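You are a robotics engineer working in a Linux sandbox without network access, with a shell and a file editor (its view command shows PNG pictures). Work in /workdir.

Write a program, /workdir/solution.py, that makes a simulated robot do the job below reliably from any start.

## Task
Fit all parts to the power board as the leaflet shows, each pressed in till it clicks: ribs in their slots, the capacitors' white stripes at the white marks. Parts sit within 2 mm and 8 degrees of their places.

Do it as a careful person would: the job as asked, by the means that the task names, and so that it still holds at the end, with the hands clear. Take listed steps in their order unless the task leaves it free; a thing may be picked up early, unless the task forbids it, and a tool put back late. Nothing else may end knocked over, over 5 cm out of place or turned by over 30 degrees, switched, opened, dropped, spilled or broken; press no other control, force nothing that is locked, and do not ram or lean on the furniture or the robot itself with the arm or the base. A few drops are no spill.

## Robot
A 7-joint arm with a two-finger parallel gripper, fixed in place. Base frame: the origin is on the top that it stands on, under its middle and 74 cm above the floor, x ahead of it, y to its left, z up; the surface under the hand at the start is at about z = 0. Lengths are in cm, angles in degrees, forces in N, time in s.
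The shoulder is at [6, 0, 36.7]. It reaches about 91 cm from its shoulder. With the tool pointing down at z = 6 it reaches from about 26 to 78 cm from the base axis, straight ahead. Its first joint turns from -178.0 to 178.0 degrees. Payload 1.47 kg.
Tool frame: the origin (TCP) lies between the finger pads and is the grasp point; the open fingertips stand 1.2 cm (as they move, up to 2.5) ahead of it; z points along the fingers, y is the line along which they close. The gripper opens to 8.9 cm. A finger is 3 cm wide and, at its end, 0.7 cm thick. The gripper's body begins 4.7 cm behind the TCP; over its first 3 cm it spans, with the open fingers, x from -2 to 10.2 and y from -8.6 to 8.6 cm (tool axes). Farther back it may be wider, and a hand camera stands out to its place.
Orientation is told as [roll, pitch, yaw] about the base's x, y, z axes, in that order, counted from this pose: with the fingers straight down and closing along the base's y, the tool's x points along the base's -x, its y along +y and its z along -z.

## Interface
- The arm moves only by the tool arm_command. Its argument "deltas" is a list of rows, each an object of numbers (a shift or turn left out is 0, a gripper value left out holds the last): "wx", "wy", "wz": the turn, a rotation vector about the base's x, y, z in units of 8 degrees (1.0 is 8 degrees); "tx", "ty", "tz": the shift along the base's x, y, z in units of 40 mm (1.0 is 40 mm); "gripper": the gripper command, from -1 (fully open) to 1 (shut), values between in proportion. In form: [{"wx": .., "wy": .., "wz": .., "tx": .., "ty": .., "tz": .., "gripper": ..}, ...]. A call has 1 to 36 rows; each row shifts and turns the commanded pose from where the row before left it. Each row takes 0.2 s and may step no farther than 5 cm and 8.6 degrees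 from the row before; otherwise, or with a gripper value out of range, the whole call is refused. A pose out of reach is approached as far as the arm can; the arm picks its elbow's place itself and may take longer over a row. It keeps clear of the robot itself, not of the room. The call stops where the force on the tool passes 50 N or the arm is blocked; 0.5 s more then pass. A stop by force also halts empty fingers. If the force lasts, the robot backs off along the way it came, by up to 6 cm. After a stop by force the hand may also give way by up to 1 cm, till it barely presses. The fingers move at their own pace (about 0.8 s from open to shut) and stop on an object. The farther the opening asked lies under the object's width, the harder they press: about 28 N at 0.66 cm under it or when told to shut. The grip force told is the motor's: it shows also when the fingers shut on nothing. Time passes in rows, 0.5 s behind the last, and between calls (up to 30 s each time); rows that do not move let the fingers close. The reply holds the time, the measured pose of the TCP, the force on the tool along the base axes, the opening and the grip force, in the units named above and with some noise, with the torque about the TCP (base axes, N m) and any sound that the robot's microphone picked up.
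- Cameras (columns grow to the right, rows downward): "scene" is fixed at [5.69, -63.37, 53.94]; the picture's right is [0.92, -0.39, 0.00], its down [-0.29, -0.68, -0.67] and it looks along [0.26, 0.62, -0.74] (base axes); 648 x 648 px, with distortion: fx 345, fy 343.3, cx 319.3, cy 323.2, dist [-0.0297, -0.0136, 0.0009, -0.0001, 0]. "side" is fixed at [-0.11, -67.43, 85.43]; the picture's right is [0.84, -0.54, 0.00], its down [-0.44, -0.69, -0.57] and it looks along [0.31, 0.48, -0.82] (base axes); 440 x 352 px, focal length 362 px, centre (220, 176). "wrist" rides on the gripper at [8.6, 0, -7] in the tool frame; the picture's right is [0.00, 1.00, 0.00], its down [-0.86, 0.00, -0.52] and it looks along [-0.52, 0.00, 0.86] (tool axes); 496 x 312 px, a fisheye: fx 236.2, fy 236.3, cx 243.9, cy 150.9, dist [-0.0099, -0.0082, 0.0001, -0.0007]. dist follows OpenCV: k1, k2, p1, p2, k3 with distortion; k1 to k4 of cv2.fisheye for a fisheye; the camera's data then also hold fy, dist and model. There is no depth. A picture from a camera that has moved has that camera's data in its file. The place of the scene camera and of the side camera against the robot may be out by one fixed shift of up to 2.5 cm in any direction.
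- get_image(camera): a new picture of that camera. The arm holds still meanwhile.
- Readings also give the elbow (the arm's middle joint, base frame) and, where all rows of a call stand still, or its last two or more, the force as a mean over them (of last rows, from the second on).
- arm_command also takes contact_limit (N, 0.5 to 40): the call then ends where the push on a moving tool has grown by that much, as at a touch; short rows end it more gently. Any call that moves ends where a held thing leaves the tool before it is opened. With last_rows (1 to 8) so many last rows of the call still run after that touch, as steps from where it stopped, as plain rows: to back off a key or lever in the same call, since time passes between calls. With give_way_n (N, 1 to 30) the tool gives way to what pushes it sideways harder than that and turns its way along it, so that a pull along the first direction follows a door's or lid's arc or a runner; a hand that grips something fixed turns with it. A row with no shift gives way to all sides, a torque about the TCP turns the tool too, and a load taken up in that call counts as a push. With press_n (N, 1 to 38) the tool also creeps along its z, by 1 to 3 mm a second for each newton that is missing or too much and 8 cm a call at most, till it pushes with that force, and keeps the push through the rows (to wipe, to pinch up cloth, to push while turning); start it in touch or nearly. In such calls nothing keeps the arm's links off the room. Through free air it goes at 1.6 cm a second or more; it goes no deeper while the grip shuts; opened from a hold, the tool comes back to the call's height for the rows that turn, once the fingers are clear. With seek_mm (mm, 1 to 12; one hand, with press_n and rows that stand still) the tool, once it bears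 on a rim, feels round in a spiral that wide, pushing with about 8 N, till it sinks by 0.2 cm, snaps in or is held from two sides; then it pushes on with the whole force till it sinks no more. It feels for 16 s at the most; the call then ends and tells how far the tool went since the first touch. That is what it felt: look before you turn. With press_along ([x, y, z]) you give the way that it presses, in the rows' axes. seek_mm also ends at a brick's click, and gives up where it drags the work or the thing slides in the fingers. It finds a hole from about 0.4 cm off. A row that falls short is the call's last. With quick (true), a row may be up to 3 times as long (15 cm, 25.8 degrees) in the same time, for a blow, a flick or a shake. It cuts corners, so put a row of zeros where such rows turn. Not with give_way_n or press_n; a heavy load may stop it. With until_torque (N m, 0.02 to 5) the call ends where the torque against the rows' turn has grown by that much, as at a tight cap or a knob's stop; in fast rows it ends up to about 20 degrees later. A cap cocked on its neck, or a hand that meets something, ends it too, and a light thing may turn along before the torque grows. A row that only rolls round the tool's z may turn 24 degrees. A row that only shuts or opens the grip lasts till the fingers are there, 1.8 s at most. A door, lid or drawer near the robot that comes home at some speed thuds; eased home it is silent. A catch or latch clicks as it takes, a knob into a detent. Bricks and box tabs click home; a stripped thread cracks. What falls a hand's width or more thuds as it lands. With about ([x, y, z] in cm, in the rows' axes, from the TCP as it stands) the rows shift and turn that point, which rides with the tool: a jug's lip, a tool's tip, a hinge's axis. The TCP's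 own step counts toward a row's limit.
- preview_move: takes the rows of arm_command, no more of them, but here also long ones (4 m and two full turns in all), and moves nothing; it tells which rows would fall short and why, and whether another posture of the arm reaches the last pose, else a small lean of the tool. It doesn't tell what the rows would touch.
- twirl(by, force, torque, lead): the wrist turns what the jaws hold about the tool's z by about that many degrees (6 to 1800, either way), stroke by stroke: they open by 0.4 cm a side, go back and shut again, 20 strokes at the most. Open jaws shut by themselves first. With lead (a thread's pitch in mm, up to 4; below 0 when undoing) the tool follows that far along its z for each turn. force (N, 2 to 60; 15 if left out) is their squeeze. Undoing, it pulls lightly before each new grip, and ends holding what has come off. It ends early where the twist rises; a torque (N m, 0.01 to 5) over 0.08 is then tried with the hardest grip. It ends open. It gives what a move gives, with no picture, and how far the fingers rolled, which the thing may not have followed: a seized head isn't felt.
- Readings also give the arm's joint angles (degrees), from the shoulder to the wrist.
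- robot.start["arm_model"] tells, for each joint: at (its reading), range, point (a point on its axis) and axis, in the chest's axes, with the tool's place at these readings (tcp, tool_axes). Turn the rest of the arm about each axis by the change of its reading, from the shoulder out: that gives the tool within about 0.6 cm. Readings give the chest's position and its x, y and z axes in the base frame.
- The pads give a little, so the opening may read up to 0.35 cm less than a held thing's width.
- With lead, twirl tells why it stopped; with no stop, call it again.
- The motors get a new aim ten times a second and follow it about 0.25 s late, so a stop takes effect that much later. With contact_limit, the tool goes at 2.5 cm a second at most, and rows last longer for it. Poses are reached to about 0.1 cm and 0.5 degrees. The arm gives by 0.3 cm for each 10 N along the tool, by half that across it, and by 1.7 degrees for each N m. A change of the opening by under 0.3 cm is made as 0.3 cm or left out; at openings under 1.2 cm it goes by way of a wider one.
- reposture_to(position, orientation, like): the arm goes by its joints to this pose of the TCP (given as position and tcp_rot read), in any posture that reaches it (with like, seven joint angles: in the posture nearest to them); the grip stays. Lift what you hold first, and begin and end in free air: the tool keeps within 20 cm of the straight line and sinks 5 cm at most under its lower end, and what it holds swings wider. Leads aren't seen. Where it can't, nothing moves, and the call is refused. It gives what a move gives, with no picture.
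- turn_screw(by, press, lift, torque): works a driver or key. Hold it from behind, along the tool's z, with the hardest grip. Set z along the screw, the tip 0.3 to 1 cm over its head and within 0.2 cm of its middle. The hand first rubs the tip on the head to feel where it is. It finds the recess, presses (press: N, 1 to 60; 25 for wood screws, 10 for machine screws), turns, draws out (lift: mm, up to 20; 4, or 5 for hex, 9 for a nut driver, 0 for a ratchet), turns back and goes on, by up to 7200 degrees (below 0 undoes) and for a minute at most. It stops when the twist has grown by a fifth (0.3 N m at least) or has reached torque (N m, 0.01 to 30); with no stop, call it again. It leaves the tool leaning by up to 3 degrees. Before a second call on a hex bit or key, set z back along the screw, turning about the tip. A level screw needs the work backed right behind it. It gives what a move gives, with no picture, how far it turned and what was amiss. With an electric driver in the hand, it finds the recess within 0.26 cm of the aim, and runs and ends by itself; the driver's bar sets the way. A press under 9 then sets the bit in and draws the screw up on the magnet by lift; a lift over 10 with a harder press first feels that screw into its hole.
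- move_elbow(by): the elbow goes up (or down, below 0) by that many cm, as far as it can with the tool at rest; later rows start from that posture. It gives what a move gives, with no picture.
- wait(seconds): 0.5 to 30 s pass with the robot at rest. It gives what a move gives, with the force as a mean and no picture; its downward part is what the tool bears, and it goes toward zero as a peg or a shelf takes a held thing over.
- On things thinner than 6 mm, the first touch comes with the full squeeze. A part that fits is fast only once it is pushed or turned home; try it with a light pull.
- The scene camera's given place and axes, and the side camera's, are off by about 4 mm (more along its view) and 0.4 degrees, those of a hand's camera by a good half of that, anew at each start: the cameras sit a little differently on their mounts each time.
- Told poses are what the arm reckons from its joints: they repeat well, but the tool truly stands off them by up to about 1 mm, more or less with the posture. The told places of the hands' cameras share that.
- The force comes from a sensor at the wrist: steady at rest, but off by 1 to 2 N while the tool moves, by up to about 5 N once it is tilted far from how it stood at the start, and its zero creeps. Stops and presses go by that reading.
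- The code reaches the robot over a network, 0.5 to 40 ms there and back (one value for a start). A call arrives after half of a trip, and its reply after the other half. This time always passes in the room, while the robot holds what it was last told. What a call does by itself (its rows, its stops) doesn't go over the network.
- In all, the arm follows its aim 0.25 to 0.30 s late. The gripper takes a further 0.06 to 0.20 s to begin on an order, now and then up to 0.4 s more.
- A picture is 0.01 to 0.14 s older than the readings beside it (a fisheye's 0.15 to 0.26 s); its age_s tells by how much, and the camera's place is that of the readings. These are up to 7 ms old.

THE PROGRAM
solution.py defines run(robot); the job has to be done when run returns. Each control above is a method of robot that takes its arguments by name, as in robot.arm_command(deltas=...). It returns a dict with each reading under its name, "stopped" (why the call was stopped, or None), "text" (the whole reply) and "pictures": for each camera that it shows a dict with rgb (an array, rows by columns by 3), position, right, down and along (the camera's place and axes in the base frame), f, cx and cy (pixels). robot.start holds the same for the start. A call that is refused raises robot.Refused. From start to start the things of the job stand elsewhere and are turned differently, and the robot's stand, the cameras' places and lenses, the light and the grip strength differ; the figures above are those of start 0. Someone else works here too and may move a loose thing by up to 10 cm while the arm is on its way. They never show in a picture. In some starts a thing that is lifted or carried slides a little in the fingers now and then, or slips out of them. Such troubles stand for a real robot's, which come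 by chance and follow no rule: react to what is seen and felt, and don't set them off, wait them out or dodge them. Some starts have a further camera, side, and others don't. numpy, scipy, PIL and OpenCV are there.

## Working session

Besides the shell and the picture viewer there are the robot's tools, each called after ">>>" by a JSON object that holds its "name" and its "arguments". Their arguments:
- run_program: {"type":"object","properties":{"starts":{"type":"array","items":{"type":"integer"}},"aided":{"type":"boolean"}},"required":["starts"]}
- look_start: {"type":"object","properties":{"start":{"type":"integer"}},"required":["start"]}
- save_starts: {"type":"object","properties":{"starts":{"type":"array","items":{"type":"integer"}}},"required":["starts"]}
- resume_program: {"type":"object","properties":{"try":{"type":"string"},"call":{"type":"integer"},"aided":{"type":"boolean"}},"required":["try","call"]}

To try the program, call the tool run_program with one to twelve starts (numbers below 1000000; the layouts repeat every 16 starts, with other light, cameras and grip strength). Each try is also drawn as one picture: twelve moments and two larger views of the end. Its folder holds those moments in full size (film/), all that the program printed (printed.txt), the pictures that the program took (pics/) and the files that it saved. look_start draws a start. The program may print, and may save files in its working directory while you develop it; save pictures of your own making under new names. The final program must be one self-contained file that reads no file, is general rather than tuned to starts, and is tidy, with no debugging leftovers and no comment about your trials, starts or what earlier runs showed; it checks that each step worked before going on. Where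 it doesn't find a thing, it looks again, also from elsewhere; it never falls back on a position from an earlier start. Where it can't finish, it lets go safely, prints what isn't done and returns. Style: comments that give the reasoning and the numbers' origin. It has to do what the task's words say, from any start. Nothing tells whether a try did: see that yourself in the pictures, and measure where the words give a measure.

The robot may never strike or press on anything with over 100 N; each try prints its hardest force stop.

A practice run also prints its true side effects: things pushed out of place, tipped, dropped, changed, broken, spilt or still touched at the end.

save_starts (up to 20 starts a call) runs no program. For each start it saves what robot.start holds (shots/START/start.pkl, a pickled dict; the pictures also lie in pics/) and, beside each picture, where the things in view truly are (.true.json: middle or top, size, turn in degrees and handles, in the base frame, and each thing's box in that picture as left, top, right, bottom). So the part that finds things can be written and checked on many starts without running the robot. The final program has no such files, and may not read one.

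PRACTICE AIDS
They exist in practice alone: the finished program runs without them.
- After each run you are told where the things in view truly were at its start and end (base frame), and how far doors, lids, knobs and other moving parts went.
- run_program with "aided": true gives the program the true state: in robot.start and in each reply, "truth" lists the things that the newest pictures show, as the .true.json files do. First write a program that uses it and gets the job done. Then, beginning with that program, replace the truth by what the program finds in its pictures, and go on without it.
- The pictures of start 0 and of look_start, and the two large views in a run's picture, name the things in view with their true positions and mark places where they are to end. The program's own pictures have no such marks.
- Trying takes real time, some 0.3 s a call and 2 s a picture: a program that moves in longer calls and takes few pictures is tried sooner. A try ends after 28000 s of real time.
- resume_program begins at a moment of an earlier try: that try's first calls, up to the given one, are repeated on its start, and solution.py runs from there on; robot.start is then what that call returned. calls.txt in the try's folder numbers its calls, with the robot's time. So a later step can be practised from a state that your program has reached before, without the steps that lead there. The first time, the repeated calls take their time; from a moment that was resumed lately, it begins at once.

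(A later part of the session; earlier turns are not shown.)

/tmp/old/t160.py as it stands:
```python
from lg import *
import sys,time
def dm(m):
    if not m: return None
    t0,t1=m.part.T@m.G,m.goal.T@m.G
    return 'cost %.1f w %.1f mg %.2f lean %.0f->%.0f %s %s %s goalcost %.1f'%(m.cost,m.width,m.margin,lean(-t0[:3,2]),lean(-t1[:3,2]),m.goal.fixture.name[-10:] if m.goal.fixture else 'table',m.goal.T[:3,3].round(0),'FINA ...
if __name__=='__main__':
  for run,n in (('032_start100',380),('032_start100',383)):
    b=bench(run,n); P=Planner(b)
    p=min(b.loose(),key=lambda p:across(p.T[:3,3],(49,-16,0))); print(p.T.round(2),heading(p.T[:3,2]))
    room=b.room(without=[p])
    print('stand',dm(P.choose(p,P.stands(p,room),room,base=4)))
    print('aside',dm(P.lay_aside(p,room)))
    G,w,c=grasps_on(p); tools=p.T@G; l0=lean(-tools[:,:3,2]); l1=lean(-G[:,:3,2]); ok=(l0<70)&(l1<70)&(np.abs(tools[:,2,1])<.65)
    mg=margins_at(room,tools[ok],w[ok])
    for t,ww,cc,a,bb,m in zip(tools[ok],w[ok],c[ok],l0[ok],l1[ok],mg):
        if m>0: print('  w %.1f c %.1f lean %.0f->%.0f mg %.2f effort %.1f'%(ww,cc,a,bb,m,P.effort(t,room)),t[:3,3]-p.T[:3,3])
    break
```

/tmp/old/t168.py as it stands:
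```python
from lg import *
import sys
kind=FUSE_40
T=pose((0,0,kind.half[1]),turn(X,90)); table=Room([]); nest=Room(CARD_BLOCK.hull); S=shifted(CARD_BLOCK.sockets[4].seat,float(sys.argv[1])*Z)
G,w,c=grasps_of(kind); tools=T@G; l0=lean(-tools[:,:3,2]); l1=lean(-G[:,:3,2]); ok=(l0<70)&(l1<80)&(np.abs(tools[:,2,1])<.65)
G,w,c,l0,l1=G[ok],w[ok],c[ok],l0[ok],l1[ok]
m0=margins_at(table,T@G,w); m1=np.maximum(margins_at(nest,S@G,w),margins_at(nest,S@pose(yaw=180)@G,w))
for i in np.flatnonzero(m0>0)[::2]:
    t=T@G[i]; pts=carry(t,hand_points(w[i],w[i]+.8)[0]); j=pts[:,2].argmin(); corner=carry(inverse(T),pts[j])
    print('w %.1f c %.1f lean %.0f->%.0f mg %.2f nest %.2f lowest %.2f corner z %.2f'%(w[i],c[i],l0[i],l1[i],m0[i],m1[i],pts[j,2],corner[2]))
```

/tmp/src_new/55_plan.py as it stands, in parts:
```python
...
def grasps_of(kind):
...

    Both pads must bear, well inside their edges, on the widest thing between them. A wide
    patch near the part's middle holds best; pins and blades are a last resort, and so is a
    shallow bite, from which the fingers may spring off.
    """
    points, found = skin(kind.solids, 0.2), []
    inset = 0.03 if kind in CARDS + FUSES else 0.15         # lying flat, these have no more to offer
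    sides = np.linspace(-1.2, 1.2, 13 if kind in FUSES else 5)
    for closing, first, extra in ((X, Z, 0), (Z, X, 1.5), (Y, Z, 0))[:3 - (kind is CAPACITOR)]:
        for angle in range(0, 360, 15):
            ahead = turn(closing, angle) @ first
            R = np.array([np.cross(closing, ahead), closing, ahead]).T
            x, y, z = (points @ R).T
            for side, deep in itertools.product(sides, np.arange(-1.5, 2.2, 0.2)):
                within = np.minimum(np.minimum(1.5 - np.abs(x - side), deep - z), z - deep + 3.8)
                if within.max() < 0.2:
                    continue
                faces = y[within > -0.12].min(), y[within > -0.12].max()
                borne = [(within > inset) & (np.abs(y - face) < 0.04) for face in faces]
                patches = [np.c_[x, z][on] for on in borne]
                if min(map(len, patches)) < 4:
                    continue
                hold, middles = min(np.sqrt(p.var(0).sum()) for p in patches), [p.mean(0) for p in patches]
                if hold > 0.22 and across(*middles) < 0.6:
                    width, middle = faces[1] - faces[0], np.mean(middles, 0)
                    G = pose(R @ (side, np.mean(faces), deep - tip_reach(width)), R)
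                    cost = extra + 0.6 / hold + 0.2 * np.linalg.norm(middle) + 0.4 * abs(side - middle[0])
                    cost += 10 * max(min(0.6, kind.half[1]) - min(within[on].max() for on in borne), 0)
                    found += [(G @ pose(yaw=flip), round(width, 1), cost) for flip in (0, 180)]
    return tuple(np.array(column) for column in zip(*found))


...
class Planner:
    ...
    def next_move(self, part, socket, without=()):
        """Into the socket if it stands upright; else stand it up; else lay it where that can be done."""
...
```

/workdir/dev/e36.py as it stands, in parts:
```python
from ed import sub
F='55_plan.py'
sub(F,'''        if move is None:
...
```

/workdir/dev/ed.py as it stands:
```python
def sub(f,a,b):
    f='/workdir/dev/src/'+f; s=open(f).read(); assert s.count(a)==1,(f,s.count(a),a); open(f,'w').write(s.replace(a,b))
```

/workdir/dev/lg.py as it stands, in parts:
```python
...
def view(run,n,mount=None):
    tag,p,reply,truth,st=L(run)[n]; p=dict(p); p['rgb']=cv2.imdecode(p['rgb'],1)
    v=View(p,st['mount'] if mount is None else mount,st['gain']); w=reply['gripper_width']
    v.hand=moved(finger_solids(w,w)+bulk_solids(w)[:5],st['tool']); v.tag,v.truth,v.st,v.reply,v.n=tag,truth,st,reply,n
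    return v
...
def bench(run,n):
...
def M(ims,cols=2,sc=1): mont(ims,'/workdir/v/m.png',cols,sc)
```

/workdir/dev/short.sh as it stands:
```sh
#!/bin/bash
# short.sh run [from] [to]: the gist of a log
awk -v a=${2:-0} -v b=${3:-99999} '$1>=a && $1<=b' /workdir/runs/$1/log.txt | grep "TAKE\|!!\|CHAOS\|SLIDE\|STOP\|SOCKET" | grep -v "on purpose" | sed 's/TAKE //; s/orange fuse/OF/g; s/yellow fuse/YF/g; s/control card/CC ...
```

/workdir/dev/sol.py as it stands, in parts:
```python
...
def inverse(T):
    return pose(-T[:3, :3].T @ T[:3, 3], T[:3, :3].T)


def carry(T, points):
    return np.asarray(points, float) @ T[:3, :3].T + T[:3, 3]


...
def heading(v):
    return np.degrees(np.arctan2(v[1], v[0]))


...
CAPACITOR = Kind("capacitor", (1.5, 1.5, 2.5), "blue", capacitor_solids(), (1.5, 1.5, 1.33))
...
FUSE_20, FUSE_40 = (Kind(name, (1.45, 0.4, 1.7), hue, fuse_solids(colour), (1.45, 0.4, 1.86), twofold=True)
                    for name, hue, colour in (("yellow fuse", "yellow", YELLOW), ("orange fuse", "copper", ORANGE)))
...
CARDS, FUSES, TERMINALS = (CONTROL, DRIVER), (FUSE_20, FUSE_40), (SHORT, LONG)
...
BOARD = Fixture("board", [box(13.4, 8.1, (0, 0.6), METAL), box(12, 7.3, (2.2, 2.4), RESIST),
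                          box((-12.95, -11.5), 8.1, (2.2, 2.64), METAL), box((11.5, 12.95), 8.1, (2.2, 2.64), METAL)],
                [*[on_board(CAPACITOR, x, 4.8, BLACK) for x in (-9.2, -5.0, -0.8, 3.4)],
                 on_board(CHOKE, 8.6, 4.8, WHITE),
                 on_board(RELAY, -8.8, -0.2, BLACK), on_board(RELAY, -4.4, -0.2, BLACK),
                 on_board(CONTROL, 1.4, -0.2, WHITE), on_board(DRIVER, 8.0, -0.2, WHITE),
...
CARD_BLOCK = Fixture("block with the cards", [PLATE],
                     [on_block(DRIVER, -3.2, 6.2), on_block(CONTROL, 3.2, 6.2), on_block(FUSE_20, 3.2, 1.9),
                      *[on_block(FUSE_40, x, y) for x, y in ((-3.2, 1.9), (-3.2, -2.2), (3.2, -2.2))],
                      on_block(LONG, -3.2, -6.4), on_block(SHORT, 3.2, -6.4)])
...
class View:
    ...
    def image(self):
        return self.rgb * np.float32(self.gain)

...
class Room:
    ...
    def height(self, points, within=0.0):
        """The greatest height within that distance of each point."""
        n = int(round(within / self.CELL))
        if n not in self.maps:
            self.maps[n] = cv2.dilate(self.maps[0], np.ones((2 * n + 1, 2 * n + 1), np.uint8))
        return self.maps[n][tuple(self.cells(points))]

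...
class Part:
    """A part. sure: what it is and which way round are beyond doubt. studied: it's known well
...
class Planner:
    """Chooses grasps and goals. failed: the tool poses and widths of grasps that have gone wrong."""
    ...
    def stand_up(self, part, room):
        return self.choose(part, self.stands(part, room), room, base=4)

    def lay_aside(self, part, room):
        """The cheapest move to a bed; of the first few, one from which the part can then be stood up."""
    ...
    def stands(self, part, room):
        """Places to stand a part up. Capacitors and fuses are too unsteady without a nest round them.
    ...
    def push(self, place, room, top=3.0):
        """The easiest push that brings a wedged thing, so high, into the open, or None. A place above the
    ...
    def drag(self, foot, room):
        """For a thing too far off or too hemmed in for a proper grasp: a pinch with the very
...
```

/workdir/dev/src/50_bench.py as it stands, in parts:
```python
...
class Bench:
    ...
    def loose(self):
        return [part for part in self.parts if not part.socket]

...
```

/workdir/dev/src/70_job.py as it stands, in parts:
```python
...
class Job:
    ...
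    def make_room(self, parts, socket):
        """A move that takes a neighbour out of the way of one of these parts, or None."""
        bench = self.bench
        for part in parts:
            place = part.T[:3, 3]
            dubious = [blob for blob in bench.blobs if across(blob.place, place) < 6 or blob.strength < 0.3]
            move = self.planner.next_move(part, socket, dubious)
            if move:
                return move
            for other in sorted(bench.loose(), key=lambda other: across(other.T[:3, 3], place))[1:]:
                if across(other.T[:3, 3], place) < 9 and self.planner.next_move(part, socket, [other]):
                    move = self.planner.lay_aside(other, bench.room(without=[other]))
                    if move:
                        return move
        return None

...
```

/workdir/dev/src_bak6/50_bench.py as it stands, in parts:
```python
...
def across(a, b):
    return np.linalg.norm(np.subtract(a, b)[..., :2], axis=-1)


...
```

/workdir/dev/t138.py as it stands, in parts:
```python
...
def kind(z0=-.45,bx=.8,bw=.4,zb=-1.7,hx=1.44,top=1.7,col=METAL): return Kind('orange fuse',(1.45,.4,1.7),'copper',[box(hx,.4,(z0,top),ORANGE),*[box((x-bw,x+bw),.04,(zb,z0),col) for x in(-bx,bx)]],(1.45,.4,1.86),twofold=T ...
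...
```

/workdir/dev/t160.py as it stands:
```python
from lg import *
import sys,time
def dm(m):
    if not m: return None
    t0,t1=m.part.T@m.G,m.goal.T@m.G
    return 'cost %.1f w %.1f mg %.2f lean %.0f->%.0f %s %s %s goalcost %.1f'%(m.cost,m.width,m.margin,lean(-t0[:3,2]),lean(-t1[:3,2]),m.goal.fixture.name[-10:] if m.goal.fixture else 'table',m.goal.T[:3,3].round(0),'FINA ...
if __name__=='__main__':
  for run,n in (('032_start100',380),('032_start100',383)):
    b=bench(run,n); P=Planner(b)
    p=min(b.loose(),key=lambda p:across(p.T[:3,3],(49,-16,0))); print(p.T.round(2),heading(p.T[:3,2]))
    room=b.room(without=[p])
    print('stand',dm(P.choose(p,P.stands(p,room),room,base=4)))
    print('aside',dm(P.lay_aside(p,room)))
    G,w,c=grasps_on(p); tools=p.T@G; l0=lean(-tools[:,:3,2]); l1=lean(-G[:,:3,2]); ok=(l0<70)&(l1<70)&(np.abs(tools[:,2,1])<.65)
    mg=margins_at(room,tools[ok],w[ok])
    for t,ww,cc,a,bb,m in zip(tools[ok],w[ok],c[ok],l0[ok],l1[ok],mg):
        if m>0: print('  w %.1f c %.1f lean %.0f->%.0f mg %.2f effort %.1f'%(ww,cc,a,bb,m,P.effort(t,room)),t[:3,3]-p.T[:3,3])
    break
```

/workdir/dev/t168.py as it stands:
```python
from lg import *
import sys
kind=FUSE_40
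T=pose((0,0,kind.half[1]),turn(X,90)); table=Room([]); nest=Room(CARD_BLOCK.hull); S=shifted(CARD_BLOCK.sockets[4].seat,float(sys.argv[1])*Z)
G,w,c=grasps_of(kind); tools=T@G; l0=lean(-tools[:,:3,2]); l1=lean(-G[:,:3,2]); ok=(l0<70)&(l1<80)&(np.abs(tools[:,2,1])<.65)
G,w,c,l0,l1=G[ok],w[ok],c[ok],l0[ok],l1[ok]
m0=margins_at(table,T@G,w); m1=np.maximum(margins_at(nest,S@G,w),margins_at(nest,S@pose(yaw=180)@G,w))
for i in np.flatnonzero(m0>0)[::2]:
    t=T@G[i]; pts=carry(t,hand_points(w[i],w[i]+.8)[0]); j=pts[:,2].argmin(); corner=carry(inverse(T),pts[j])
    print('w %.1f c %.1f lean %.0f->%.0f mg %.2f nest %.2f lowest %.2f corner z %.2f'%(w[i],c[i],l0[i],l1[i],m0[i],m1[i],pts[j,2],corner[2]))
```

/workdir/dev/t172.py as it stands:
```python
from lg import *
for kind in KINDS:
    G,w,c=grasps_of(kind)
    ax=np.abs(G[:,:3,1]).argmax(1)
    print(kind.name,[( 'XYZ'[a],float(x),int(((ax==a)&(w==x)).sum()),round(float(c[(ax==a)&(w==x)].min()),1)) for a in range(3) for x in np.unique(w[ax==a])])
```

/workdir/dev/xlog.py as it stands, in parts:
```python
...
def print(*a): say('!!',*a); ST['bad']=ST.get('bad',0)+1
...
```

```bash
cd /workdir/dev; awk '$1>=500 && $1<=600' ../runs/033_start26/log.txt | cut -c1-170 | head -40; sed -n 1,60p lg.py
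```

```text
 506 EXAMINE [32.  2.  1.] #38-40 yello ERR[-0.09 -0.05 -0.05] tilt 103/103 yaw 0 [('bla', 0.45)]
 506 TAKE yellow fuse at [32.  2.  1.] cost 16.7 w 2.9 mg 0.10 lean 28->15 table[34. 36.] lying
 523   hover #41 moved [0.   0.01 0.  ] ERR[-0.09 -0.04 -0.05] tilt 103/103 yaw 0
 527   took w 2.88 grip 27
 545   hold #42 sh 0.46 e 0.76 tip 1 gain 1.00 d [0.03 0.04 0.  ] ERR[-0.03  0.01 -0.06] tilt 90/91 yaw -0 
 549   touch f [-0. -0.  1.] off [ 0.03  0.05 -0.03] 
 549   let go at [34.03 36.55  0.37] f [ 0. -0.  2.]
 552 SLIDE [37.37 33.67  2.73][180.   0.  50.] [31.86 38.3   2.73] 0
 573   slid to [32.62 37.72  8.73]
 583 EXAMINE [30. 40.  2.] #43-45 yello ERR[-0.09 -0.01  0.01] tilt 90/90 yaw -0 []
 583 TAKE yellow fuse at [31. 40.  0.] cost 10.5 w 2.9 mg 0.40 lean 0->0 table[34. 36.] lying
 591   hover #46 moved [ 0.03 -0.02 -0.  ] ERR[-0.06 -0.03  0.01] tilt 90/90 yaw -0
 595   took w 2.88 grip 26
 599   hold #47 sh 0.24 e 0.68 tip 0 gain 0.99 d [-0.03 -0.01 -0.  ] ERR[ 0.    0.03 -0.01] tilt 90/90 yaw -0 
from t_util import *
from fake import Fake
KN={k.name:k for k in KINDS}
_c={}
def L(run):
    if run not in _c: _c[run]=pickle.load(open('/workdir/runs/%s/log.pkl'%run,'rb'))
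    return _c[run]
def view(run,n,mount=None):
    tag,p,reply,truth,st=L(run)[n]; p=dict(p); p['rgb']=cv2.imdecode(p['rgb'],1)
    v=View(p,st['mount'] if mount is None else mount,st['gain']); w=reply['gripper_width']
    v.hand=moved(finger_solids(w,w)+bulk_solids(w)[:5],st['tool']); v.tag,v.truth,v.st,v.reply,v.n=tag,truth,st,reply,n
    return v
_r=None
def bench(run,n):
    st=L(run)[n][4]; r=Fake(0,st['joints']); a=Arm(r); e=Eye(a); b=Bench(a,e); e.gain,e.mount=st['gain'],st['mount']
    a.tool=a.aim=st['tool']; a.width=L(run)[n][2]['gripper_width']
    b.places={f:st['places'][f.name] for f in(BOARD,RING_BLOCK,CARD_BLOCK) if f.name in st['places']}
    b.leaflets=[Solid(T,s.half,s.colour) for T,s in zip(st['leaflets'],LEAFLET*2)]; b.wall=[Solid(st['wall'],(110,4,45),WHITE)] if len(st['wall']) else []
    for name,T,sure,so in st['parts']:
        p=Part(KN[name],T,sure); p.socket=None if so is None else BOARD.sockets[so]; b.parts.append(p)
    for h,pl,s,real in st['blobs']:
        x=Blob(h,pl,s); x.real=real; b.blobs.append(x)
    t=[np.pad(x,(len(PLAN)-len(x))//2) for x in pickle.load(open('/workdir/runs/%s/table.pkl'%run,'rb'))]
    b.bare,b.table=t[:2]; b.clutter=t[2] if len(t)>2 else np.zeros(PLAN.shape[:2])
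    return b
def near(v,kind,T):
    c=[t for t in v.truth if t['name']==kind.name]
    return min(c,key=lambda t:np.linalg.norm(T[:3,3]-t['centre'])) if c else None
def mid(kind,T): return carry(T,(0,.1*(kind.rib is not None),0))
def trueT(v,kind,T):
    "T with the true centre (and true yaw if upright)"
    t=near(v,kind,T); R=T[:3,:3]
    if t['tilt']<=1:
        y=t['yaw']
        if kind.twofold and abs((heading(T[:3,0])-y+180)%360-180)>90: y+=180
        R=turn(Z,y)
    return pose(np.array(t['centre'])-R@(0,.1*(kind.rib is not None),0),R)
def crop(v,c,r=60,sc=3):
    u,w=v.project(c).astype(int); im=cv2.copyMakeBorder(v.image.clip(0,255).astype(np.uint8),r,r,r,r,0)[max(w,0):max(w,0)+2*r,max(u,0):max(u,0)+2*r,::-1]
    return cv2.resize(im,None,fx=sc,fy=sc,interpolation=cv2.INTER_CUBIC)
def M(ims,cols=2,sc=1): mont(ims,'/workdir/v/m.png',cols,sc)
```

```bash
cd /workdir/dev; cat > t173.py <<'E'
from lg import *
from t160 import dm
b=bench('033_start26',46); P=Planner(b)
p=min([q for q in b.loose() if q.kind is FUSE_20],key=lambda p:across(p.T[:3,3],(31,40,0)))
room=b.room(without=[p]); so=BOARD.sockets[9]
print([(q.kind.name,q.T[:3,3].round(0)) for q in b.loose()])
print([(x.hue,x.place.round(0),round(x.strength,2)) for x in b.blobs if across(x.place,(26,-8))<12])
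for g in P.stands(p,room): print('goal',g.fixture.name,g.T[:3,3].round(1),round(g.cost,1))
m=P.lay_aside(p,room); print(dm(m), dm(P.stand_up(Part(p.kind,m.goal.T,True),room)))
E
python3 t173.py; grep -n "def nest_at" -A14 src/50_bench.py; grep -n "nest_at\|socket.kind" src/*.py | grep -v "^src/55\|def nest_at"
```

```text
[('orange fuse', array([30., -3.,  3.])), ('orange fuse', array([23., -6.,  3.])), ('orange fuse', array([27., -1.,  3.])), ('ring choke', array([59., 21.,  2.])), ('capacitor', array([72., 18.,  2.])), ('capacitor', array([70., 14.,  1.])), ('long terminal block', array([33.,  6.,  1.])), ('short terminal block', array([40.,  5.,  3.])), ('yellow fuse', array([31., 40.,  0.]))]
55:    def nest_at(self, place, kinds):
56-        """The nest or socket at a place, for one of these kinds, or None."""
57-        nests = (Goal(T @ socket.seat, 0, fixture, socket) for fixture, T in self.places.items()
58-                 for socket in fixture.sockets if socket.kind in kinds)
59-        return next((nest for nest in nests if across(nest.T[:3, 3], place) < 1.3), None)
60-
61-    def find_board(self):
62-        """Swing round the robot, nearest first, till a picture shows the board."""
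63-        shoulder, room = self.arm.chain.shoulder, self.room()
64-        here = heading(self.arm.tool[:3, 3] - shoulder)
65-        for radius in (38, 52):
66-            for azimuth in sorted(range(-105, 106, 35), key=lambda a: abs(a - here)):
67-                place = shoulder * [1, 1, 0] + turn(Z, azimuth) @ X * radius
68-                view = self.eye.overlook(place, room, furthest=48)
69-                view.gain = TABLE[1] / np.percentile(view.rgb[..., 1], 70)
src/50_bench.py:58:                 for socket in fixture.sockets if socket.kind in kinds)
src/50_bench.py:246:        nest = self.nest_at(blob.place, kinds)
src/50_bench.py:249:        readings = [recognise(views, [nest.socket.kind], [(nest.socket.kind, nest.T)], others)] if nest else []
src/50_bench.py:264:        nest = self.nest_at(fit.T[:3, 3], [part.kind])
src/60_hand.py:64:        self.origin = self.bench.nest_at(part.T[:3, 3], [part.kind]) or Goal(part.T)
src/60_hand.py:121:        rim = goal.socket.kind.depth if goal.socket else 0
src/70_job.py:31:            shade = blob.hue == "black" and bool(bench.nest_at(blob.place, KINDS) or bench.over_board(blob.place))
src/70_job.py:64:        bench, kind, vain, shoves, searches = self.bench, socket.kind, 0, 0, 0
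src/70_job.py:128:                print(f"{socket.kind.name}: {trouble}")
src/70_job.py:134:        raise Trouble(f"the {socket.kind.name} can't be fitted")
src/70_job.py:165:        if moved and (held or part not in bench.parts and bench.nest_at(part.T[:3, 3], [part.kind])):
src/70_job.py:212:        left = [socket.kind.name for socket in self.empty_sockets()]Traceback (most recent call last):
  File "/workdir/dev/t173.py", line 7, in <module>
    print([(x.hue,x.place.round(0),round(x.strength,2)) for x in b.blobs if across(x.place,(26,-8))<12])
                                                                            ~~~~~~^^^^^^^^^^^^^^^^^
  File "/workdir/dev/sol.py", line 89, in across
    return np.linalg.norm(np.subtract(a, b)[..., :2], axis=-1)
                          ~~~~~~~~~~~^^^^^^
ValueError: operands could not be broadcast together with shapes (3,) (2,) 
```

```bash
cd /workdir/dev; sed -i 's/(26,-8))<12/(26,-8,0))<12/' t173.py; python3 t173.py | tail -n +2; cat src/50_bench.py | sed -n 20,54p; sed -n 205,288p src/50_bench.py
```

```text
[('black', array([29., -2.,  3.]), np.float32(0.45)), ('black', array([33., -5.,  2.]), np.float32(0.23)), ('black', array([33.,  0.,  1.]), np.float32(0.14)), ('black', array([26., -6.,  3.]), np.float32(0.39)), ('black', array([32., -7.,  5.]), np.float32(0.19)), ('black', array([32., -9.,  2.]), np.float32(0.19)), ('black', array([37., -6.,  1.]), np.float32(0.05)), ('black', array([ 29., -11.,   4.]), np.float32(0.08)), ('black', array([ 24., -14.,   6.]), np.float32(0.06)), ('black', array([ 26., -19.,   6.]), np.float32(0.06)), ('black', array([ 31., -14.,   5.]), np.float32(0.06)), ('black', array([19., -7.,  5.]), np.float32(0.21)), ('black', array([21., -9.,  6.]), np.float32(0.13)), ('black', array([20., -3.,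  2.]), np.float32(0.16)), ('black', array([ 16., -12.,   2.]), np.float32(0.04))]
goal board [50.3 13.8  4.5] 4.1
goal board [50.3 13.8  4.5] 4.1
cost 10.5 w 2.9 mg 0.40 lean 0->0 table [34. 36.  0.] lying yaw -0 goalcost 0.8 None


class Bench:
    """What is known of the table and the things on it."""

    def __init__(self, arm, eye):
        self.arm, self.eye = arm, eye
        self.places, self.leaflets, self.wall = {}, [], []
        self.parts, self.blobs = [], []
        self.examined, self.examined_before = [], []        # places, since the last look round and before it
        self.table = self.bare = self.clutter = None        # two masks and a height, over PLAN

    def solids(self, without=None):
        """What may hide a thing in a picture."""
        fixtures = [moved(fixture.solids, T) for fixture, T in self.places.items() if fixture is not without]
        parts = [moved(part.kind.solids, part.T) for part in self.parts if part is not without]
        return sum(fixtures + parts, STAND[:1] + self.leaflets)

    def room(self, without=()):
        """What the hand must keep clear of. Till the leaflets are found they may be anywhere."""
        if self.clutter is None:
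            return Room(STAND + [tube(6, 0, (0, 27), 95, WHITE)])
        fixtures = [moved(fixture.hull, T) for fixture, T in self.places.items()]
        parts = [moved(part.kind.solids, part.T) for part in self.parts if part not in without]
        # Over the board's own green and black, a faint blob is as a rule only the board.
        blobs = [blob.solid for blob in self.blobs if blob.real and blob not in without
                 and (blob.strength > 0.45 or not self.over_board(blob.place))]
        return Room(sum(fixtures + parts, STAND + self.leaflets + self.wall + blobs), self.clutter)

    def over_board(self, place):
        return np.all(np.abs(carry(inverse(self.places[BOARD]), place)[:2]) < (13.4, 8.1))

    def loose(self):
        return [part for part in self.parts if not part.socket]

        for part in self.loose():
            if across(part.T[:3, 3], centre) < radius - 1:
                fit = self.refit(part, views, 0.5) if part.sure else None
                if fit is None or fit.share > FITS and fit.area > 8 or apart(fit.T, part.T)[0] > 0.7:
                    self.parts.remove(part)
                    doubtful.append(part)
                elif fit.share < FITS:
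                    part.T = fit.T
        for _ in range(3):
            blobs, found = self.sightings(views, centre, radius), []
            for blob in blobs:
                blob.real = blob.strength > (0.36 if blob.hue == "black" else 0.15)     # seen close, parts give more
                # On the board a part may hardly show, so there a faint blob counts where one has fallen.
                fallen = blob.strength > 0.1 and self.over_board(blob.place) and any(
                    part.kind.hue == blob.hue and across(part.T[:3, 3], blob.place) < 6 for part in doubtful)
                if (blob.real or fallen) and all(across(blob.place, place) > 2 for place in tried):
                    part = self.make_out(blob, views, doubtful)
                    tried.append(blob.place if part is None else part.T[:3, 3])
                    if part is not None:
                        self.parts.append(part)
                        found.append(part)
            for part in found:      # each fits better once its neighbours are known
                part.T = self.refit(part, views, 0.3).T
                self.clutter[across(PLAN, part.T[:3, 3]) < 5] = 0
            if not found:
                break
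        for part in doubtful:       # in a socket of its own colour, a part makes no plain blob
            if self.over_board(part.T[:3, 3]) and all(apart(part.T, other.T)[0] > 2 for other in self.parts):
                fit = self.refit_cocked(part, views)
                if fit.share + apart(fit.T, part.T)[0] / 10 < FITS + 0.1 and fit.area > 6:
                    self.parts.append(Part(part.kind, fit.T, True))
        self.blobs = blobs + [blob for blob in self.blobs if across(blob.place, centre) > radius - 1
                              and all(across(blob.place, part.T[:3, 3]) > 2 for part in self.loose())]

    def make_out(self, blob, views, doubtful):
        """The part that a blob is, or None. A nest there says what to try first, and the
        parts that were thought to be there are tried too."""
        kinds, others = [kind for kind in KINDS if kind.hue == blob.hue], self.solids()
        views = [view for view in views if view.inside(view.project(blob.place), 25)]
        if len(views) < 2:
            return None
        nest = self.nest_at(blob.place, kinds)
        before = [(part.kind, part.T) for part in doubtful
                  if part.kind in kinds and across(part.T[:3, 3], blob.place) < 2]
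        readings = [recognise(views, [nest.socket.kind], [(nest.socket.kind, nest.T)], others)] if nest else []
        dim = blob.hue == "black" and self.over_board(blob.place)       # a fit finds its way only from close by
        for rests, way in itertools.product((RESTING, TUMBLED) if dim else (RESTING,), (Outline, Match)):
            if not any(share < FITS for _, share in readings):
                guesses = rough_guesses(views, kinds, blob.place, others, way, rests) + before
                readings.append(recognise(views, kinds, guesses, others, dim))
        part, share = min(readings, key=lambda reading: reading[1])
        apart_from_all = all(apart(part.T, other.T)[0] > 1.2 for other in self.parts)
        return part if share < FITS + 0.07 and apart_from_all else None

    def refit(self, part, views, doubt):
        """Fit a part that is within about doubt cm of its pose; level, if it rests flat."""
        matches = watching(views, part.kind, part.T, self.solids(without=part), 0.06, doubt + 0.2)
        prior = belief(doubt * np.array([1, 1, 1, 15, 15, 15]))
        fit = align(matches, part.T, (1, 1, 0.5, 0, 0, 0), (part.T, prior))
        nest = self.nest_at(fit.T[:3, 3], [part.kind])
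        level = steadied(part.kind, fit.T, nest.socket.floor[2, 3] if nest else 0)
        return fit if level is None else align(matches, level, (0, 0, 0), (level, FLAT + belief([1, 1, 1, 9, 9, 9])))

    def refit_cocked(self, part, views):
        """Fit a part that hasn't gone home: it may stand too high, or lean any way about its foot."""
        foot = pose(-part.kind.half[2] * Z)
        leaning = [part.T @ foot @ pose(0.6 * Z, turn(axis, 20)) @ inverse(foot) for axis in (X, -X, Y, -Y)]
        matches = watching(views, part.kind, part.T, self.solids(), 0.08, 1.5)
        best = improve([(part.kind, T) for T in [part.T, *leaning]], matches, CLOSING_IN)[0][1]
        return self.refit(Part(part.kind, best.T, True), views, 0.3)

    def spots(self, room, near, count=3):
        """Places on the bare table, with room round them, that the arm reaches with ease and by a short way."""
        free = self.bare & (room.height(PLAN) == 0)
        space = ndimage.distance_transform_edt(free) * PLAN_CELL
        costs = np.abs(across(PLAN, self.arm.chain.shoulder) - 46) / 10 + np.maximum(8 - space, 0) / 2
        far = across(PLAN, self.places[BOARD][:3, 3])       # further off, the table isn't well known
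        costs += far / 40 + np.maximum(across(PLAN, near) - 15, 0) / 20 + 100 * ((space < 3.5) | (far > 38))
        costs += np.maximum(carry(inverse(self.places[BOARD]), PLAN)[..., 1], 0) / 10     # towards the leaflets
        spots = []
        while len(spots) < count and costs.min() < 100:
            spots.append((PLAN.reshape(-1, 3)[costs.argmin()], costs.min()))
            costs[across(PLAN, spots[-1][0]) < 10] = 100
        return spots
```

```bash
cd /workdir/dev; python3 t168.py 0.4 | head -60; for r in 18 27 19 29 21 24 25 28 22 17; do grep -A12 "TAKE.*fuse.* up$" ../runs/033_start$r/log.txt | grep "TAKE\|took\|!!\|hover" | awk '/TAKE/{if(l)print l; l=$0; next}{l=l" | "$0}END{print l}' | grep " up" | sed 's/TAKE//; s/orange fuse\|yellow fuse//; s/  */ /g; s/hover #[0-9]* moved \[[^]]*\]//' | cut -c1-170 | sed "s/^/$r /"; done
```

```text
w 2.9 c 2.8 lean 15->75 mg 0.25 nest 0.00 lowest 0.19 corner z 2.74
w 2.9 c 2.9 lean 15->75 mg 0.25 nest 0.00 lowest 0.24 corner z 2.54
w 2.9 c 3.0 lean 15->75 mg 0.40 nest 0.00 lowest 0.29 corner z 2.35
w 2.9 c 3.1 lean 15->75 mg 0.40 nest 0.00 lowest 0.34 corner z 2.16
w 2.9 c 3.1 lean 15->75 mg 0.40 nest 0.00 lowest 0.39 corner z 1.96
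w 2.9 c 1.6 lean 15->75 mg 0.25 nest 0.00 lowest 0.20 corner z 1.91
w 2.9 c 3.7 lean 15->75 mg 0.60 nest 0.00 lowest 0.44 corner z 1.77
w 2.9 c 1.6 lean 15->75 mg 0.25 nest 0.00 lowest 0.25 corner z 1.72
w 2.9 c 4.5 lean 15->75 mg 0.60 nest 0.00 lowest 0.50 corner z 1.58
w 2.9 c 2.0 lean 15->75 mg 0.40 nest 0.00 lowest 0.30 corner z 1.53
w 2.9 c 2.6 lean 15->75 mg 0.40 nest 0.00 lowest 0.35 corner z 1.33
w 2.9 c 2.9 lean 15->75 mg 0.40 nest 0.00 lowest 0.41 corner z 1.14
w 2.9 c 1.7 lean 15->75 mg 0.25 nest 0.00 lowest 0.21 corner z 1.09
w 2.9 c 3.6 lean 15->75 mg 0.60 nest 0.00 lowest 0.46 corner z 0.95
w 2.9 c 1.8 lean 15->75 mg 0.25 nest 0.00 lowest 0.26 corner z 0.90
w 2.9 c 4.4 lean 15->75 mg 0.60 nest 0.00 lowest 0.51 corner z 0.75
w 2.9 c 2.3 lean 15->75 mg 0.40 nest 0.00 lowest 0.32 corner z 0.70
w 2.9 c 3.1 lean 15->75 mg 0.40 nest 0.00 lowest 0.37 corner z 0.51
w 2.9 c 2.1 lean 15->75 mg 0.25 nest 0.00 lowest 0.18 corner z 0.46
w 2.9 c 3.9 lean 15->75 mg 0.60 nest 0.00 lowest 0.42 corner z 0.32
w 2.9 c 2.5 lean 15->75 mg 0.25 nest 0.00 lowest 0.23 corner z 0.26
w 2.9 c 2.9 lean 30->60 mg 0.25 nest 0.00 lowest 0.26 corner z 1.65
w 2.9 c 4.3 lean 30->60 mg 0.40 nest 0.00 lowest 0.36 corner z 1.48
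w 2.9 c 2.4 lean 30->60 mg 0.25 nest 0.00 lowest 0.18 corner z 1.38
w 2.9 c 3.5 lean 30->60 mg 0.40 nest 0.00 lowest 0.28 corner z 1.20
w 2.9 c 2.4 lean 30->60 mg 0.25 nest 0.00 lowest 0.21 corner z 0.93
w 2.9 c 3.8 lean 30->60 mg 0.40 nest 0.00 lowest 0.31 corner z 0.76
w 2.9 c 2.5 lean 30->60 mg 0.25 nest 0.00 lowest 0.24 corner z 0.48
w 2.9 c 3.8 lean 30->60 mg 0.40 nest 0.00 lowest 0.34 corner z 0.31
w 2.9 c 3.7 lean 45->45 mg 0.25 nest 0.60 lowest 0.26 corner z 1.70
w 2.9 c 3.4 lean 45->45 mg 0.25 nest 0.40 lowest 0.26 corner z 1.13
w 2.9 c 3.4 lean 45->45 mg 0.25 nest 0.00 lowest 0.26 corner z 0.57
w 2.9 c 3.2 lean 60->30 mg 0.10 nest 0.60 lowest 0.17 corner z 1.40
w 2.9 c 3.0 lean 60->30 mg 0.25 nest 0.60 lowest 0.24 corner z 1.13
w 2.9 c 2.6 lean 60->30 mg 0.25 nest 0.40 lowest 0.22 corner z 0.68
w 2.9 c 2.4 lean 60->30 mg 0.25 nest 0.00 lowest 0.19 corner z 0.24
18 1007 at [ 45. -10. 0.] cost 11.9 w 2.9 mg 0.40 lean 45->45 the cards up | 1017  ERR[0.03 0.1 0.05] tilt 90/90 yaw 0 | 1022 !! yellow fuse: the grip is 1.81 wide, not 2.90
18 1086 at [52. -5. 0.] cost 12.5 w 2.9 mg 0.25 lean 45->45 the cards up | 1096  ERR[0.01 0.04 0.02] tilt 90/90 yaw 1 | 1100 took w 2.89 grip 28 | 1112 !! yellow fuse: the h
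18 1258 at [52. -5. 0.] cost 17.4 w 2.9 mg 0.40 lean 60->30 board up | 1278  ERR[-0.05 0.07 -0.01] tilt 90/90 yaw 0 | 1282 took w 2.89 grip 28
18 1658 at [ 45. -18. 1.] cost 9.5 w 0.8 mg 0.60 lean 45->45 the cards up | 1669  ERR[ 0.04 0.17 -0.03] tilt 90/90 yaw 59 | 1673 took w 0.81 grip 28
18 1924 at [ 22. -13. 0.] cost 12.2 w 2.9 mg 0.25 lean 60->30 the cards up | 1937  ERR[0.05 0.08 0.03] tilt 90/90 yaw -0 | 1941 took w 2.89 grip 28
27  356 at [ 19. -39. 0.] cost 12.9 w 2.9 mg 0.25 lean 45->45 the cards up | 365  ERR[ 0.06 0.1 -0.02] tilt 90/90 yaw -1 | 369 took w 2.88 grip 27
27 1054 at [51. -7. 0.] cost 12.2 w 2.9 mg 0.25 lean 45->45 the cards up | 1066  ERR[-0.06 0.08 -0.01] tilt 90/90 yaw 0 | 1071 !! orange fuse: the grip is 1.80 wide, not 2.9
27 1146 at [52. -6. 0.] cost 11.6 w 2.9 mg 0.40 lean 45->45 the cards up | 1158  ERR[-0.05 -0.08 0.02] tilt 90/90 yaw 0 | 1161 took w 2.88 grip 27
29  475 at [51. -8. 0.] cost 11.3 w 2.9 mg 0.25 lean 60->30 the cards up | 488  ERR[ 0.06 0.05 -0.04] tilt 90/90 yaw 1 | 492 took w 2.88 grip 27
29  800 at [51. -9. 0.] cost 11.5 w 2.9 mg 0.25 lean 60->30 the cards up | 814  ERR[ 0.07 -0.01 -0.02] tilt 90/90 yaw -0 | 818 took w 2.88 grip 28
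29 1408 at [51. -9. 0.] cost 11.5 w 2.9 mg 0.25 lean 60->30 the cards up | 1425  ERR[ 0.05 0.09 -0.04] tilt 90/90 yaw 0 | 1429 took w 2.88 grip 27
21  581 at [35. 36. 0.] cost 12.3 w 2.9 mg 0.25 lean 60->30 the cards up | 591  ERR[ 0.08 -0.09 0.01] tilt 90/90 yaw -0 | 595 took w 2.88 grip 27
21  980 at [35. 36. 0.] cost 14.9 w 2.9 mg 0.25 lean 45->45 board up | 992  ERR[ 0.07 -0.12 -0.01] tilt 90/90 yaw 0 | 996 took w 2.88 grip 28
21 1209 at [35. 36. 0.] cost 15.4 w 2.9 mg 0.25 lean 45->45 board up | 1219  ERR[ 0.08 -0.12 0.01] tilt 90/90 yaw -0 | 1223 took w 2.88 grip 26
24  459 at [47. 22. 0.] cost 12.1 w 2.9 mg 0.25 lean 60->30 the cards up | 473  ERR[-0. -0.09 -0.01] tilt 90/90 yaw -0 | 477 took w 2.88 grip 27
24  849 at [46. 22. 0.] cost 12.6 w 2.9 mg 0.25 lean 45->45 the cards up | 863  ERR[-0.06 -0.04 -0.01] tilt 90/90 yaw -0 | 867 took w 2.88 grip 27
24  996 at [40. 6. 1.] cost 12.9 w 0.8 mg 0.25 lean 30->60 the cards up | 1009  ERR[-0.01 -0.08 -0.09] tilt 90/90 yaw 17 | 1013 took w 0.79 grip 28
25  774 at [11. 45. 2.] cost 10.9 w 0.8 mg 0.40 lean 45->45 the cards up | 784  ERR[-0.16 -0.01 0.01] tilt 90/90 yaw -27 | 788 took w 0.81 grip 28
25 1103 at [11. 46. 1.] cost 10.7 w 0.8 mg 0.40 lean 45->45 the cards up | 1116  ERR[-0.05 0.1 -0.01] tilt 90/90 yaw 36 | 1121 took w 0.81 grip 28
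28  382 at [61. 27. 2.] cost 7.2 w 2.9 mg 0.25 lean 2->30 the cards up | 394  ERR[ 0.02 -0.03 -0.1 ] tilt 29/33 yaw 0 | 397 !! yellow fuse: the fingers met something
28  408 at [61. 27. 2.] cost 7.2 w 2.9 mg 0.25 lean 13->15 the cards up | 416  ERR[-0.01 -0.05 -0.09] tilt 28/33 yaw -0 | 420 took w 2.93 grip 28
28  686 at [47. 18. 0.] cost 12.9 w 2.9 mg 0.25 lean 30->60 the cards up | 696  ERR[0.08 0.01 0. ] tilt 90/90 yaw -0 | 700 took w 2.89 grip 29
28  836 at [47. 18. 1.] cost 8.8 w 0.8 mg 0.60 lean 45->45 the cards up | 848  ERR[ 0.08 0.04 -0.05] tilt 90/90 yaw -73 | 852 took w 0.80 grip 27
22  976 at [ 9. -43. 0.] cost 12.2 w 2.9 mg 0.25 lean 45->45 the cards up | 985  ERR[-0.01 -0.08 -0.01] tilt 90/90 yaw -0 | 989 took w 2.88 grip 28
22 1355 at [ 14. -22. 2.] cost 12.1 w 2.9 mg 0.40 lean 11->30 the cards up | 1381  ERR[-0.09 -0.03 -0.07] tilt 41/45 yaw -1 | 1385 took w 2.88 grip 28
22 1544 at [ 25. -21. 0.] cost 11.8 w 2.9 mg 0.25 lean 60->30 the cards up | 1562  ERR[-0.1 -0.04 -0.01] tilt 90/90 yaw -0 | 1566 took w 2.88 grip 27
17  841 at [ 10. -47. 2.] cost 10.4 w 2.9 mg 0.25 lean 20->45 the cards up | 860  ERR[-0.02 0.09 0.01] tilt 65/66 yaw -0 | 864 took w 2.89 grip 27 | 876 !! yellow fuse: the 
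17 1163 at [ 6. -40. 2.] cost 9.7 w 0.8 mg 0.40 lean 48->45 the cards up | 1185  ERR[-0.01 0.15 -0.08] tilt 90/90 yaw -1 | 1190 took w 0.85 grip 28 | 1204 !! orange fuse: th
```

```bash
cd /workdir/dev; cat > e39.py <<'E'
from ed import sub
sub('55_plan.py','''    for closing, first, extra in ((X, Z, 0), (Z, X, 1.5), (Y, Z, 0))[:3 - (kind is CAPACITOR)]:
''','''    # A capacitor is the same all round, and a fuse flips over if it's squeezed by its blades' tips.
    closings = [(X, Z, 0)] + [(Z, X, 1.5)] * (kind not in FUSES) + [(Y, Z, 0)] * (kind is not CAPACITOR)
    for closing, first, extra in closings:
''')
sub('55_plan.py','''                if hold > 0.22 and across(*middles) < 0.6:
                    width, middle = faces[1] - faces[0], np.mean(middles, 0)
''','''                width, middle = faces[1] - faces[0], np.mean(middles, 0)
                by_ledge = closing is Z and width < kind.half[2]        # a card's plug stands out by only 0.25
                if hold > 0.22 and across(*middles) < 0.6 and not by_ledge:
''')
sub('70_job.py','''            dubious = [blob for blob in bench.blobs if across(blob.place, place) < 6 or blob.strength < 0.3]
''','''            dubious = [blob for blob in bench.blobs if across(blob.place, place) < 6
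                       or blob.strength < (0.45 if blob.hue == "black" else 0.3)]       # shade looks black
''')
E
python3 e39.py; python3 build.py; awk 'length>120' src/*.py; python3 t172.py | cut -c1-200; cat >> t173.py <<'E'
p.T=m.goal.T
dub=[x for x in b.blobs if x.strength<(0.45 if x.hue=='black' else .3)]
print(dm(P.next_move(p,so,dub)))
E
python3 t173.py | tail -1
```

```text
capacitor [('X', 2.9, 3636, 0.5), ('Z', 4.6, 724, 2.5), ('Z', 5.0, 1540, 2.7)]
ring choke [('X', 3.4, 588, 2.0), ('X', 3.8, 2408, 1.2), ('Y', 1.4, 1170, 0.6), ('Y', 2.0, 2828, 0.9), ('Z', 4.3, 8, 4.7), ('Z', 4.7, 560, 3.3)]
relay [('X', 2.2, 34, 1.3), ('X', 2.8, 4052, 0.6), ('Y', 1.3, 58, 1.0), ('Y', 2.4, 366, 1.0), ('Y', 2.6, 2312, 0.8), ('Z', 2.8, 60, 5.4), ('Z', 3.8, 3260, 2.1)]
control card [('X', 4.4, 162, 1.9), ('X', 5.1, 3232, 0.7), ('Y', 0.2, 228, 1.0), ('Y', 0.5, 12, 1.0), ('Y', 0.7, 146, 1.0), ('Y', 0.9, 110, 1.9), ('Z', 4.6, 3578, 2.0)]
driver card [('X', 4.4, 162, 1.9), ('X', 5.1, 3232, 0.7), ('Y', 0.2, 228, 1.0), ('Y', 0.5, 12, 1.0), ('Y', 0.7, 146, 1.0), ('Y', 0.9, 110, 1.9), ('Z', 4.6, 3578, 2.0)]
yellow fuse [('X', 2.4, 148, 2.2), ('X', 2.9, 8784, 0.9), ('Y', 0.1, 486, 0.9), ('Y', 0.8, 10624, 0.6)]
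orange fuse [('X', 2.4, 148, 2.2), ('X', 2.9, 8784, 0.9), ('Y', 0.1, 486, 0.9), ('Y', 0.8, 10624, 0.6)]
short terminal block [('X', 2.2, 3626, 0.6), ('Y', 1.2, 252, 0.9), ('Y', 1.5, 2880, 0.7), ('Z', 3.0, 3388, 2.3)]
long terminal block [('X', 3.2, 3626, 0.6), ('Y', 1.2, 608, 0.9), ('Y', 1.5, 1984, 0.7), ('Z', 3.0, 3692, 2.1)]
cost 15.6 w 2.9 mg 0.25 lean 45->45  the cards [26. -8.  3.] up goalcost 5.0
```

```bash
cd /workdir/dev; ./short.sh 033_start17 | grep -n "" | tail -32 | cut -c1-130; echo; ./short.sh 033_start19 | tail -36 | cut -c1-130
```

```text
8: 317 !! DC: it isn't where it was
9: 407 DC at [-13 -57 2] c16.3 w 4.6 mg 0.25 41->45 table[46 -4] lying
10: 443 !! DC: it isn't where it was
11: 537 !! DC: the fingers can't get at it
12: 658 DC at [-9 -30 0] c13.0 w 4.4 mg 0.25 15->15 table[46 -4] lying
13: 701 DC at [46 -3 3] c10.4 w 5.1 mg 0.60 49->45 table[50 -10] up
14: 731 DC at [50 -10 2] c2.8 w 0.2 mg 0.60 0->0 board FINAL
15: 767 SOCKET 9 YF real 2007
16: 767 YF at [8 -46 3] c2.8 w 0.8 mg 0.60 0->0 board FINAL
17: 783 CHAOS DROP YF [10.28 -47.18 7.8 ]
18: 841 YF at [10 -47 2] c10.4 w 2.9 mg 0.25 20->45 the cards up
19: 876 !! YF: the block isn't where it was
20: 939 YF at [26 -18 5] c4.6 w 0.8 mg 0.60 2->0 board FINAL
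21: 977 SOCKET 10 OF real 2199
22: 977 OF at [5 -44 2] c2.9 w 0.8 mg 0.60 0->0 board FINAL
23: 996 CHAOS DROP OF [4.14 -41.26 9.04]
24:1060 OF at [11 -40 3] c2.9 w 0.8 mg 0.60 0->0 board FINAL
25:1119 SOCKET 11 OF real 2358
26:1119 OF at [7 -38 3] c4.4 w 0.8 mg 0.60 0->0 board FINAL
27:1142 CHAOS DROP OF [12.95 -27.61 8.2 ]
28:1163 OF at [6 -40 2] c9.7 w 0.8 mg 0.40 48->45 the cards up
29:1204 !! OF: the way it sits in the fingers leaves them no room
30:1247 OF at [11 -40 3] c3.7 w 0.8 mg 0.60 6->0 board FINAL
31:1287 SOCKET 12 OF real 2494
32:1287 SLIDE [8.86 -25.45 3.76][180 0 40] [11.62 -23.13 3.76] 0
33:1359 !! OF: the fingers can't get at it
34:1384 !! OF: the fingers can't get at it
35:1412 !! OF: the fingers can't get at it
36:1412 SLIDE [11.61 -23.04 3.51][180 0 -50] [14.36 -20.73 3.51] 0
37:1488 !! OF: the fingers can't get at it
38:1488 !! GIVEN UP the OF can't be fitted
39:1519 !! All parts are fitted.

1207 YF at [31 20 3] c2.4 w 0.8 mg 0.60 1->0 board FINAL
1253 SOCKET 10 OF real 2100
1253 OF at [27 20 3] c2.6 w 0.8 mg 0.60 0->0 board FINAL
1273 CHAOS DROP OF [25.72 24.72 7.86]
1304 OF at [23 20 3] c3.0 w 0.8 mg 0.60 6->0 board FINAL
1304 !! OF: no free way
1325 !! No view from there: no free way
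1325 !! No view from there: no free way
1325 !! No view from there: no free way
1325 !! No view from there: no free way
1346 OF at [23 20 3] c2.7 w 0.8 mg 0.60 0->0 board FINAL
1389 SOCKET 11 OF real 2203
1389 OF at [23 14 3] c4.8 w 0.8 mg 0.60 15->15 board FINAL
1403 CHAOS DROP OF [22.4 11.47 7.39]
1424 OF at [27 25 1] c15.4 w 3.4 mg 0.25 17->0 table[12 45] lying
1447 !! OF: the grip is 2.36 wide, not 3.40
1458 OF at [27 25 1] c16.0 w 3.4 mg 0.25 16->0 table[12 45] lying
1476 !! OF: the grip is 2.20 wide, not 3.40
1494 OF at [26 25 0] c15.4 w 2.2 mg 0.40 15->15 table[12 45] lying
1511 !! OF: the grip is 1.08 wide, not 2.20
1535 OF at [26 25 1] c17.4 w 2.2 mg 0.25 15->15 table[12 45] lying
1560 !! OF: the grip is 1.12 wide, not 2.20
1582 OF at [26 25 0] c18.7 w 2.2 mg 0.25 15->15 table[12 45] lying
1602 !! OF: the grip is 1.08 wide, not 2.20
1644 !! OF: the fingers can't get at it
1682 !! OF: the fingers can't get at it
1736 !! OF: the fingers can't get at it
1779 !! OF: the fingers can't get at it
1779 !! GIVEN UP the OF can't be fitted
1785 SOCKET 12 OF real 2533
1812 !! OF: the fingers can't get at it
1842 !! OF: the fingers can't get at it
1874 !! OF: the fingers can't get at it
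1911 !! OF: the fingers can't get at it
1911 !! GIVEN UP the OF can't be fitted
1934 !! All parts are fitted.
```

```bash
cd /workdir/dev; awk '$1>=1287 && $1<=1490' ../runs/033_start17/log.txt | cut -c1-190 | head -24; echo; awk '$1>=1600 && $1<=1800' ../runs/033_start19/log.txt | cut -c1-190 | head -14
```

```text
1287 SOCKET 12 orange fuse real 2494
1287 SLIDE [  8.86 -25.45   3.76][180.   0.  40.] [ 11.62 -23.13   3.76] 0
1312   slid to [ 10.8  -23.79   9.87]
1325 EXAMINE [ 15. -22.   2.] #119-121 orang ERR[0.01 0.01 0.05] tilt 137/138 yaw 1 []
1359 EXAMINE [ 15. -22.   2.] #122-124 orang ERR[0.02 0.04 0.  ] tilt 139/138 yaw 0 []
1359 !! orange fuse: the fingers can't get at it
1384 EXAMINE [ 15. -22.   2.] #125-127 orang ERR[-0.01 -0.03 -0.02] tilt 136/138 yaw -1 []
1384 !! orange fuse: the fingers can't get at it
1412 EXAMINE [ 14. -22.   1.] #128-130 orang ERR[-0.04  0.02  0.18] tilt 137/138 yaw 0 []
1412 !! orange fuse: the fingers can't get at it
1412 SLIDE [ 11.61 -23.04   3.51][180.   0. -50.] [ 14.36 -20.73   3.51] 0
1444   slid to [ 13.56 -21.32   9.54]
1458 EXAMINE [ 17. -20.   2.] #131-133 orang ERR[ 0.1  -0.02  0.08] tilt 137/138 yaw -0 []
1488 EXAMINE [ 17. -20.   2.] #134-136 orang ERR[ 0.07 -0.04 -0.01] tilt 136/138 yaw 0 []
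1488 !! orange fuse: the fingers can't get at it
1488 !! GIVEN UP the orange fuse can't be fitted

1602 !! orange fuse: the grip is 1.08 wide, not 2.20
1619 EXAMINE [26. 25.  0.] #145-147 orang ERR[-0.14  0.17  0.07] tilt 90/90 yaw -0 []
1644 EXAMINE [17.  3.  0.] #148-150 orang ERR[ 0.04  0.2  -0.05] tilt 90/90 yaw 0 [('bla', 0.36)]
1644 !! orange fuse: the fingers can't get at it
1682 EXAMINE [26. 25.  0.] #151-153 orang ERR[-0.05  0.02  0.05] tilt 90/90 yaw 0 []
1682 !! orange fuse: the fingers can't get at it
1736 EXAMINE [17.  3.  0.] #154-158 orang ERR[ 0.07  0.04 -0.06] tilt 90/90 yaw -0 [('bla', 0.49)]
1736 !! orange fuse: the fingers can't get at it
1779 EXAMINE [26. 25.  0.] #159-161 orang ERR[-0.03  0.04  0.09] tilt 90/90 yaw 0 []
1779 !! orange fuse: the fingers can't get at it
1779 !! GIVEN UP the orange fuse can't be fitted
1785 SOCKET 12 orange fuse real 2533
```

```bash
cd /workdir/dev; cat > t174.py <<'E'
from lg import *
from t160 import dm
import time
b=bench('033_start19',159); P=Planner(b)
print({f.name[-5:]:(T[:2,3].round(1),round(heading(T[:3,0]))) for f,T in b.places.items()})
for p in b.loose():
  if p.kind in FUSES:
    place=p.T[:3,3]; print(p.kind.name,place.round(1),'zaxis',heading(p.T[:3,2]).round(),'in block',carry(inverse(b.places[CARD_BLOCK]),place).round(1))
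    room=b.room(without=[p]+[x for x in b.blobs if across(x.place,place)<2.5]); t0=time.time()
    top=carry(p.T,p.kind.points)[:,2].max()
    s=P.push(place*[1,1,0],room,top); print(' push',s and (s.first[:3,3].round(1),s.last[:3,3].round(1)),'%.1fs'%(time.time()-t0))
    s=P.drag(place*[1,1,0],room); print(' drag',s and (s.first[:3,3].round(1),s.last[:3,3].round(1)),'%.1fs'%(time.time()-t0))
    print(' move',dm(P.next_move(p,BOARD.sockets[11])))
    g=np.stack(np.meshgrid(np.arange(-8,8.1,.5),np.arange(-8,8.1,1),indexing='xy'),-1)
    h=room.height(np.concatenate([g+place[:2],np.zeros((*g.shape[:2],1))],-1))
    for r in h[::-1]: print('   ',''.join('.' if v<=0 else str(min(9,int(v+.5))) for v in r))
ims=[view('033_start19',n).image.clip(0,255).astype(np.uint8)[...,::-1] for n in (159,160,154,155)]
M(ims)
E
python3 t174.py
```

```text
{'board': (array([34., 41.]), -90), 'nests': (array([21.3, 61.9]), -64), 'cards': (array([25.5, 17. ]), -91)}
orange fuse [25.7 24.9  0.5] zaxis 17.0 in block [-7.9  0.1  0.5]
 push None 0.1s
 drag None 0.5s
 move None
    .................1122244442222237
    .................1122244442222237
    .................1222222222222237
    1111.............1222222222222222
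    21111............3333333333333333
    1................1111111111111111
    .................................
    .................................
    .................................
    .................................
    111111111111111111111111111111111
    122221111133111111111111111222111
    122221111133311111133111111222111
    122221111133311111133111111222111
    122221111133311111133111111222111
    111111111111111111111111111222111
    111111111111111111111111111111111
orange fuse [17.4  2.7  0.3] zaxis 5.0 in block [14.4 -7.9  0.3]
 push None 0.1s
 drag None 0.4s
 move None
    9999999999....1111111111111111111
    9999999999.......................
    99999999995......................
    99999999995......................
    9999999999.......................
    9999999999.......................
    9999999999.......................
    9999999999.................55555.
    9999999999.................555555
    9999999999.................555555
    9999999999................5555555
    9999999999...............55555555
    999999999955.............55555555
    999999999955.............55555555
    99999999995...............555555.
    99999999995................555...
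    999999999955.....................
```

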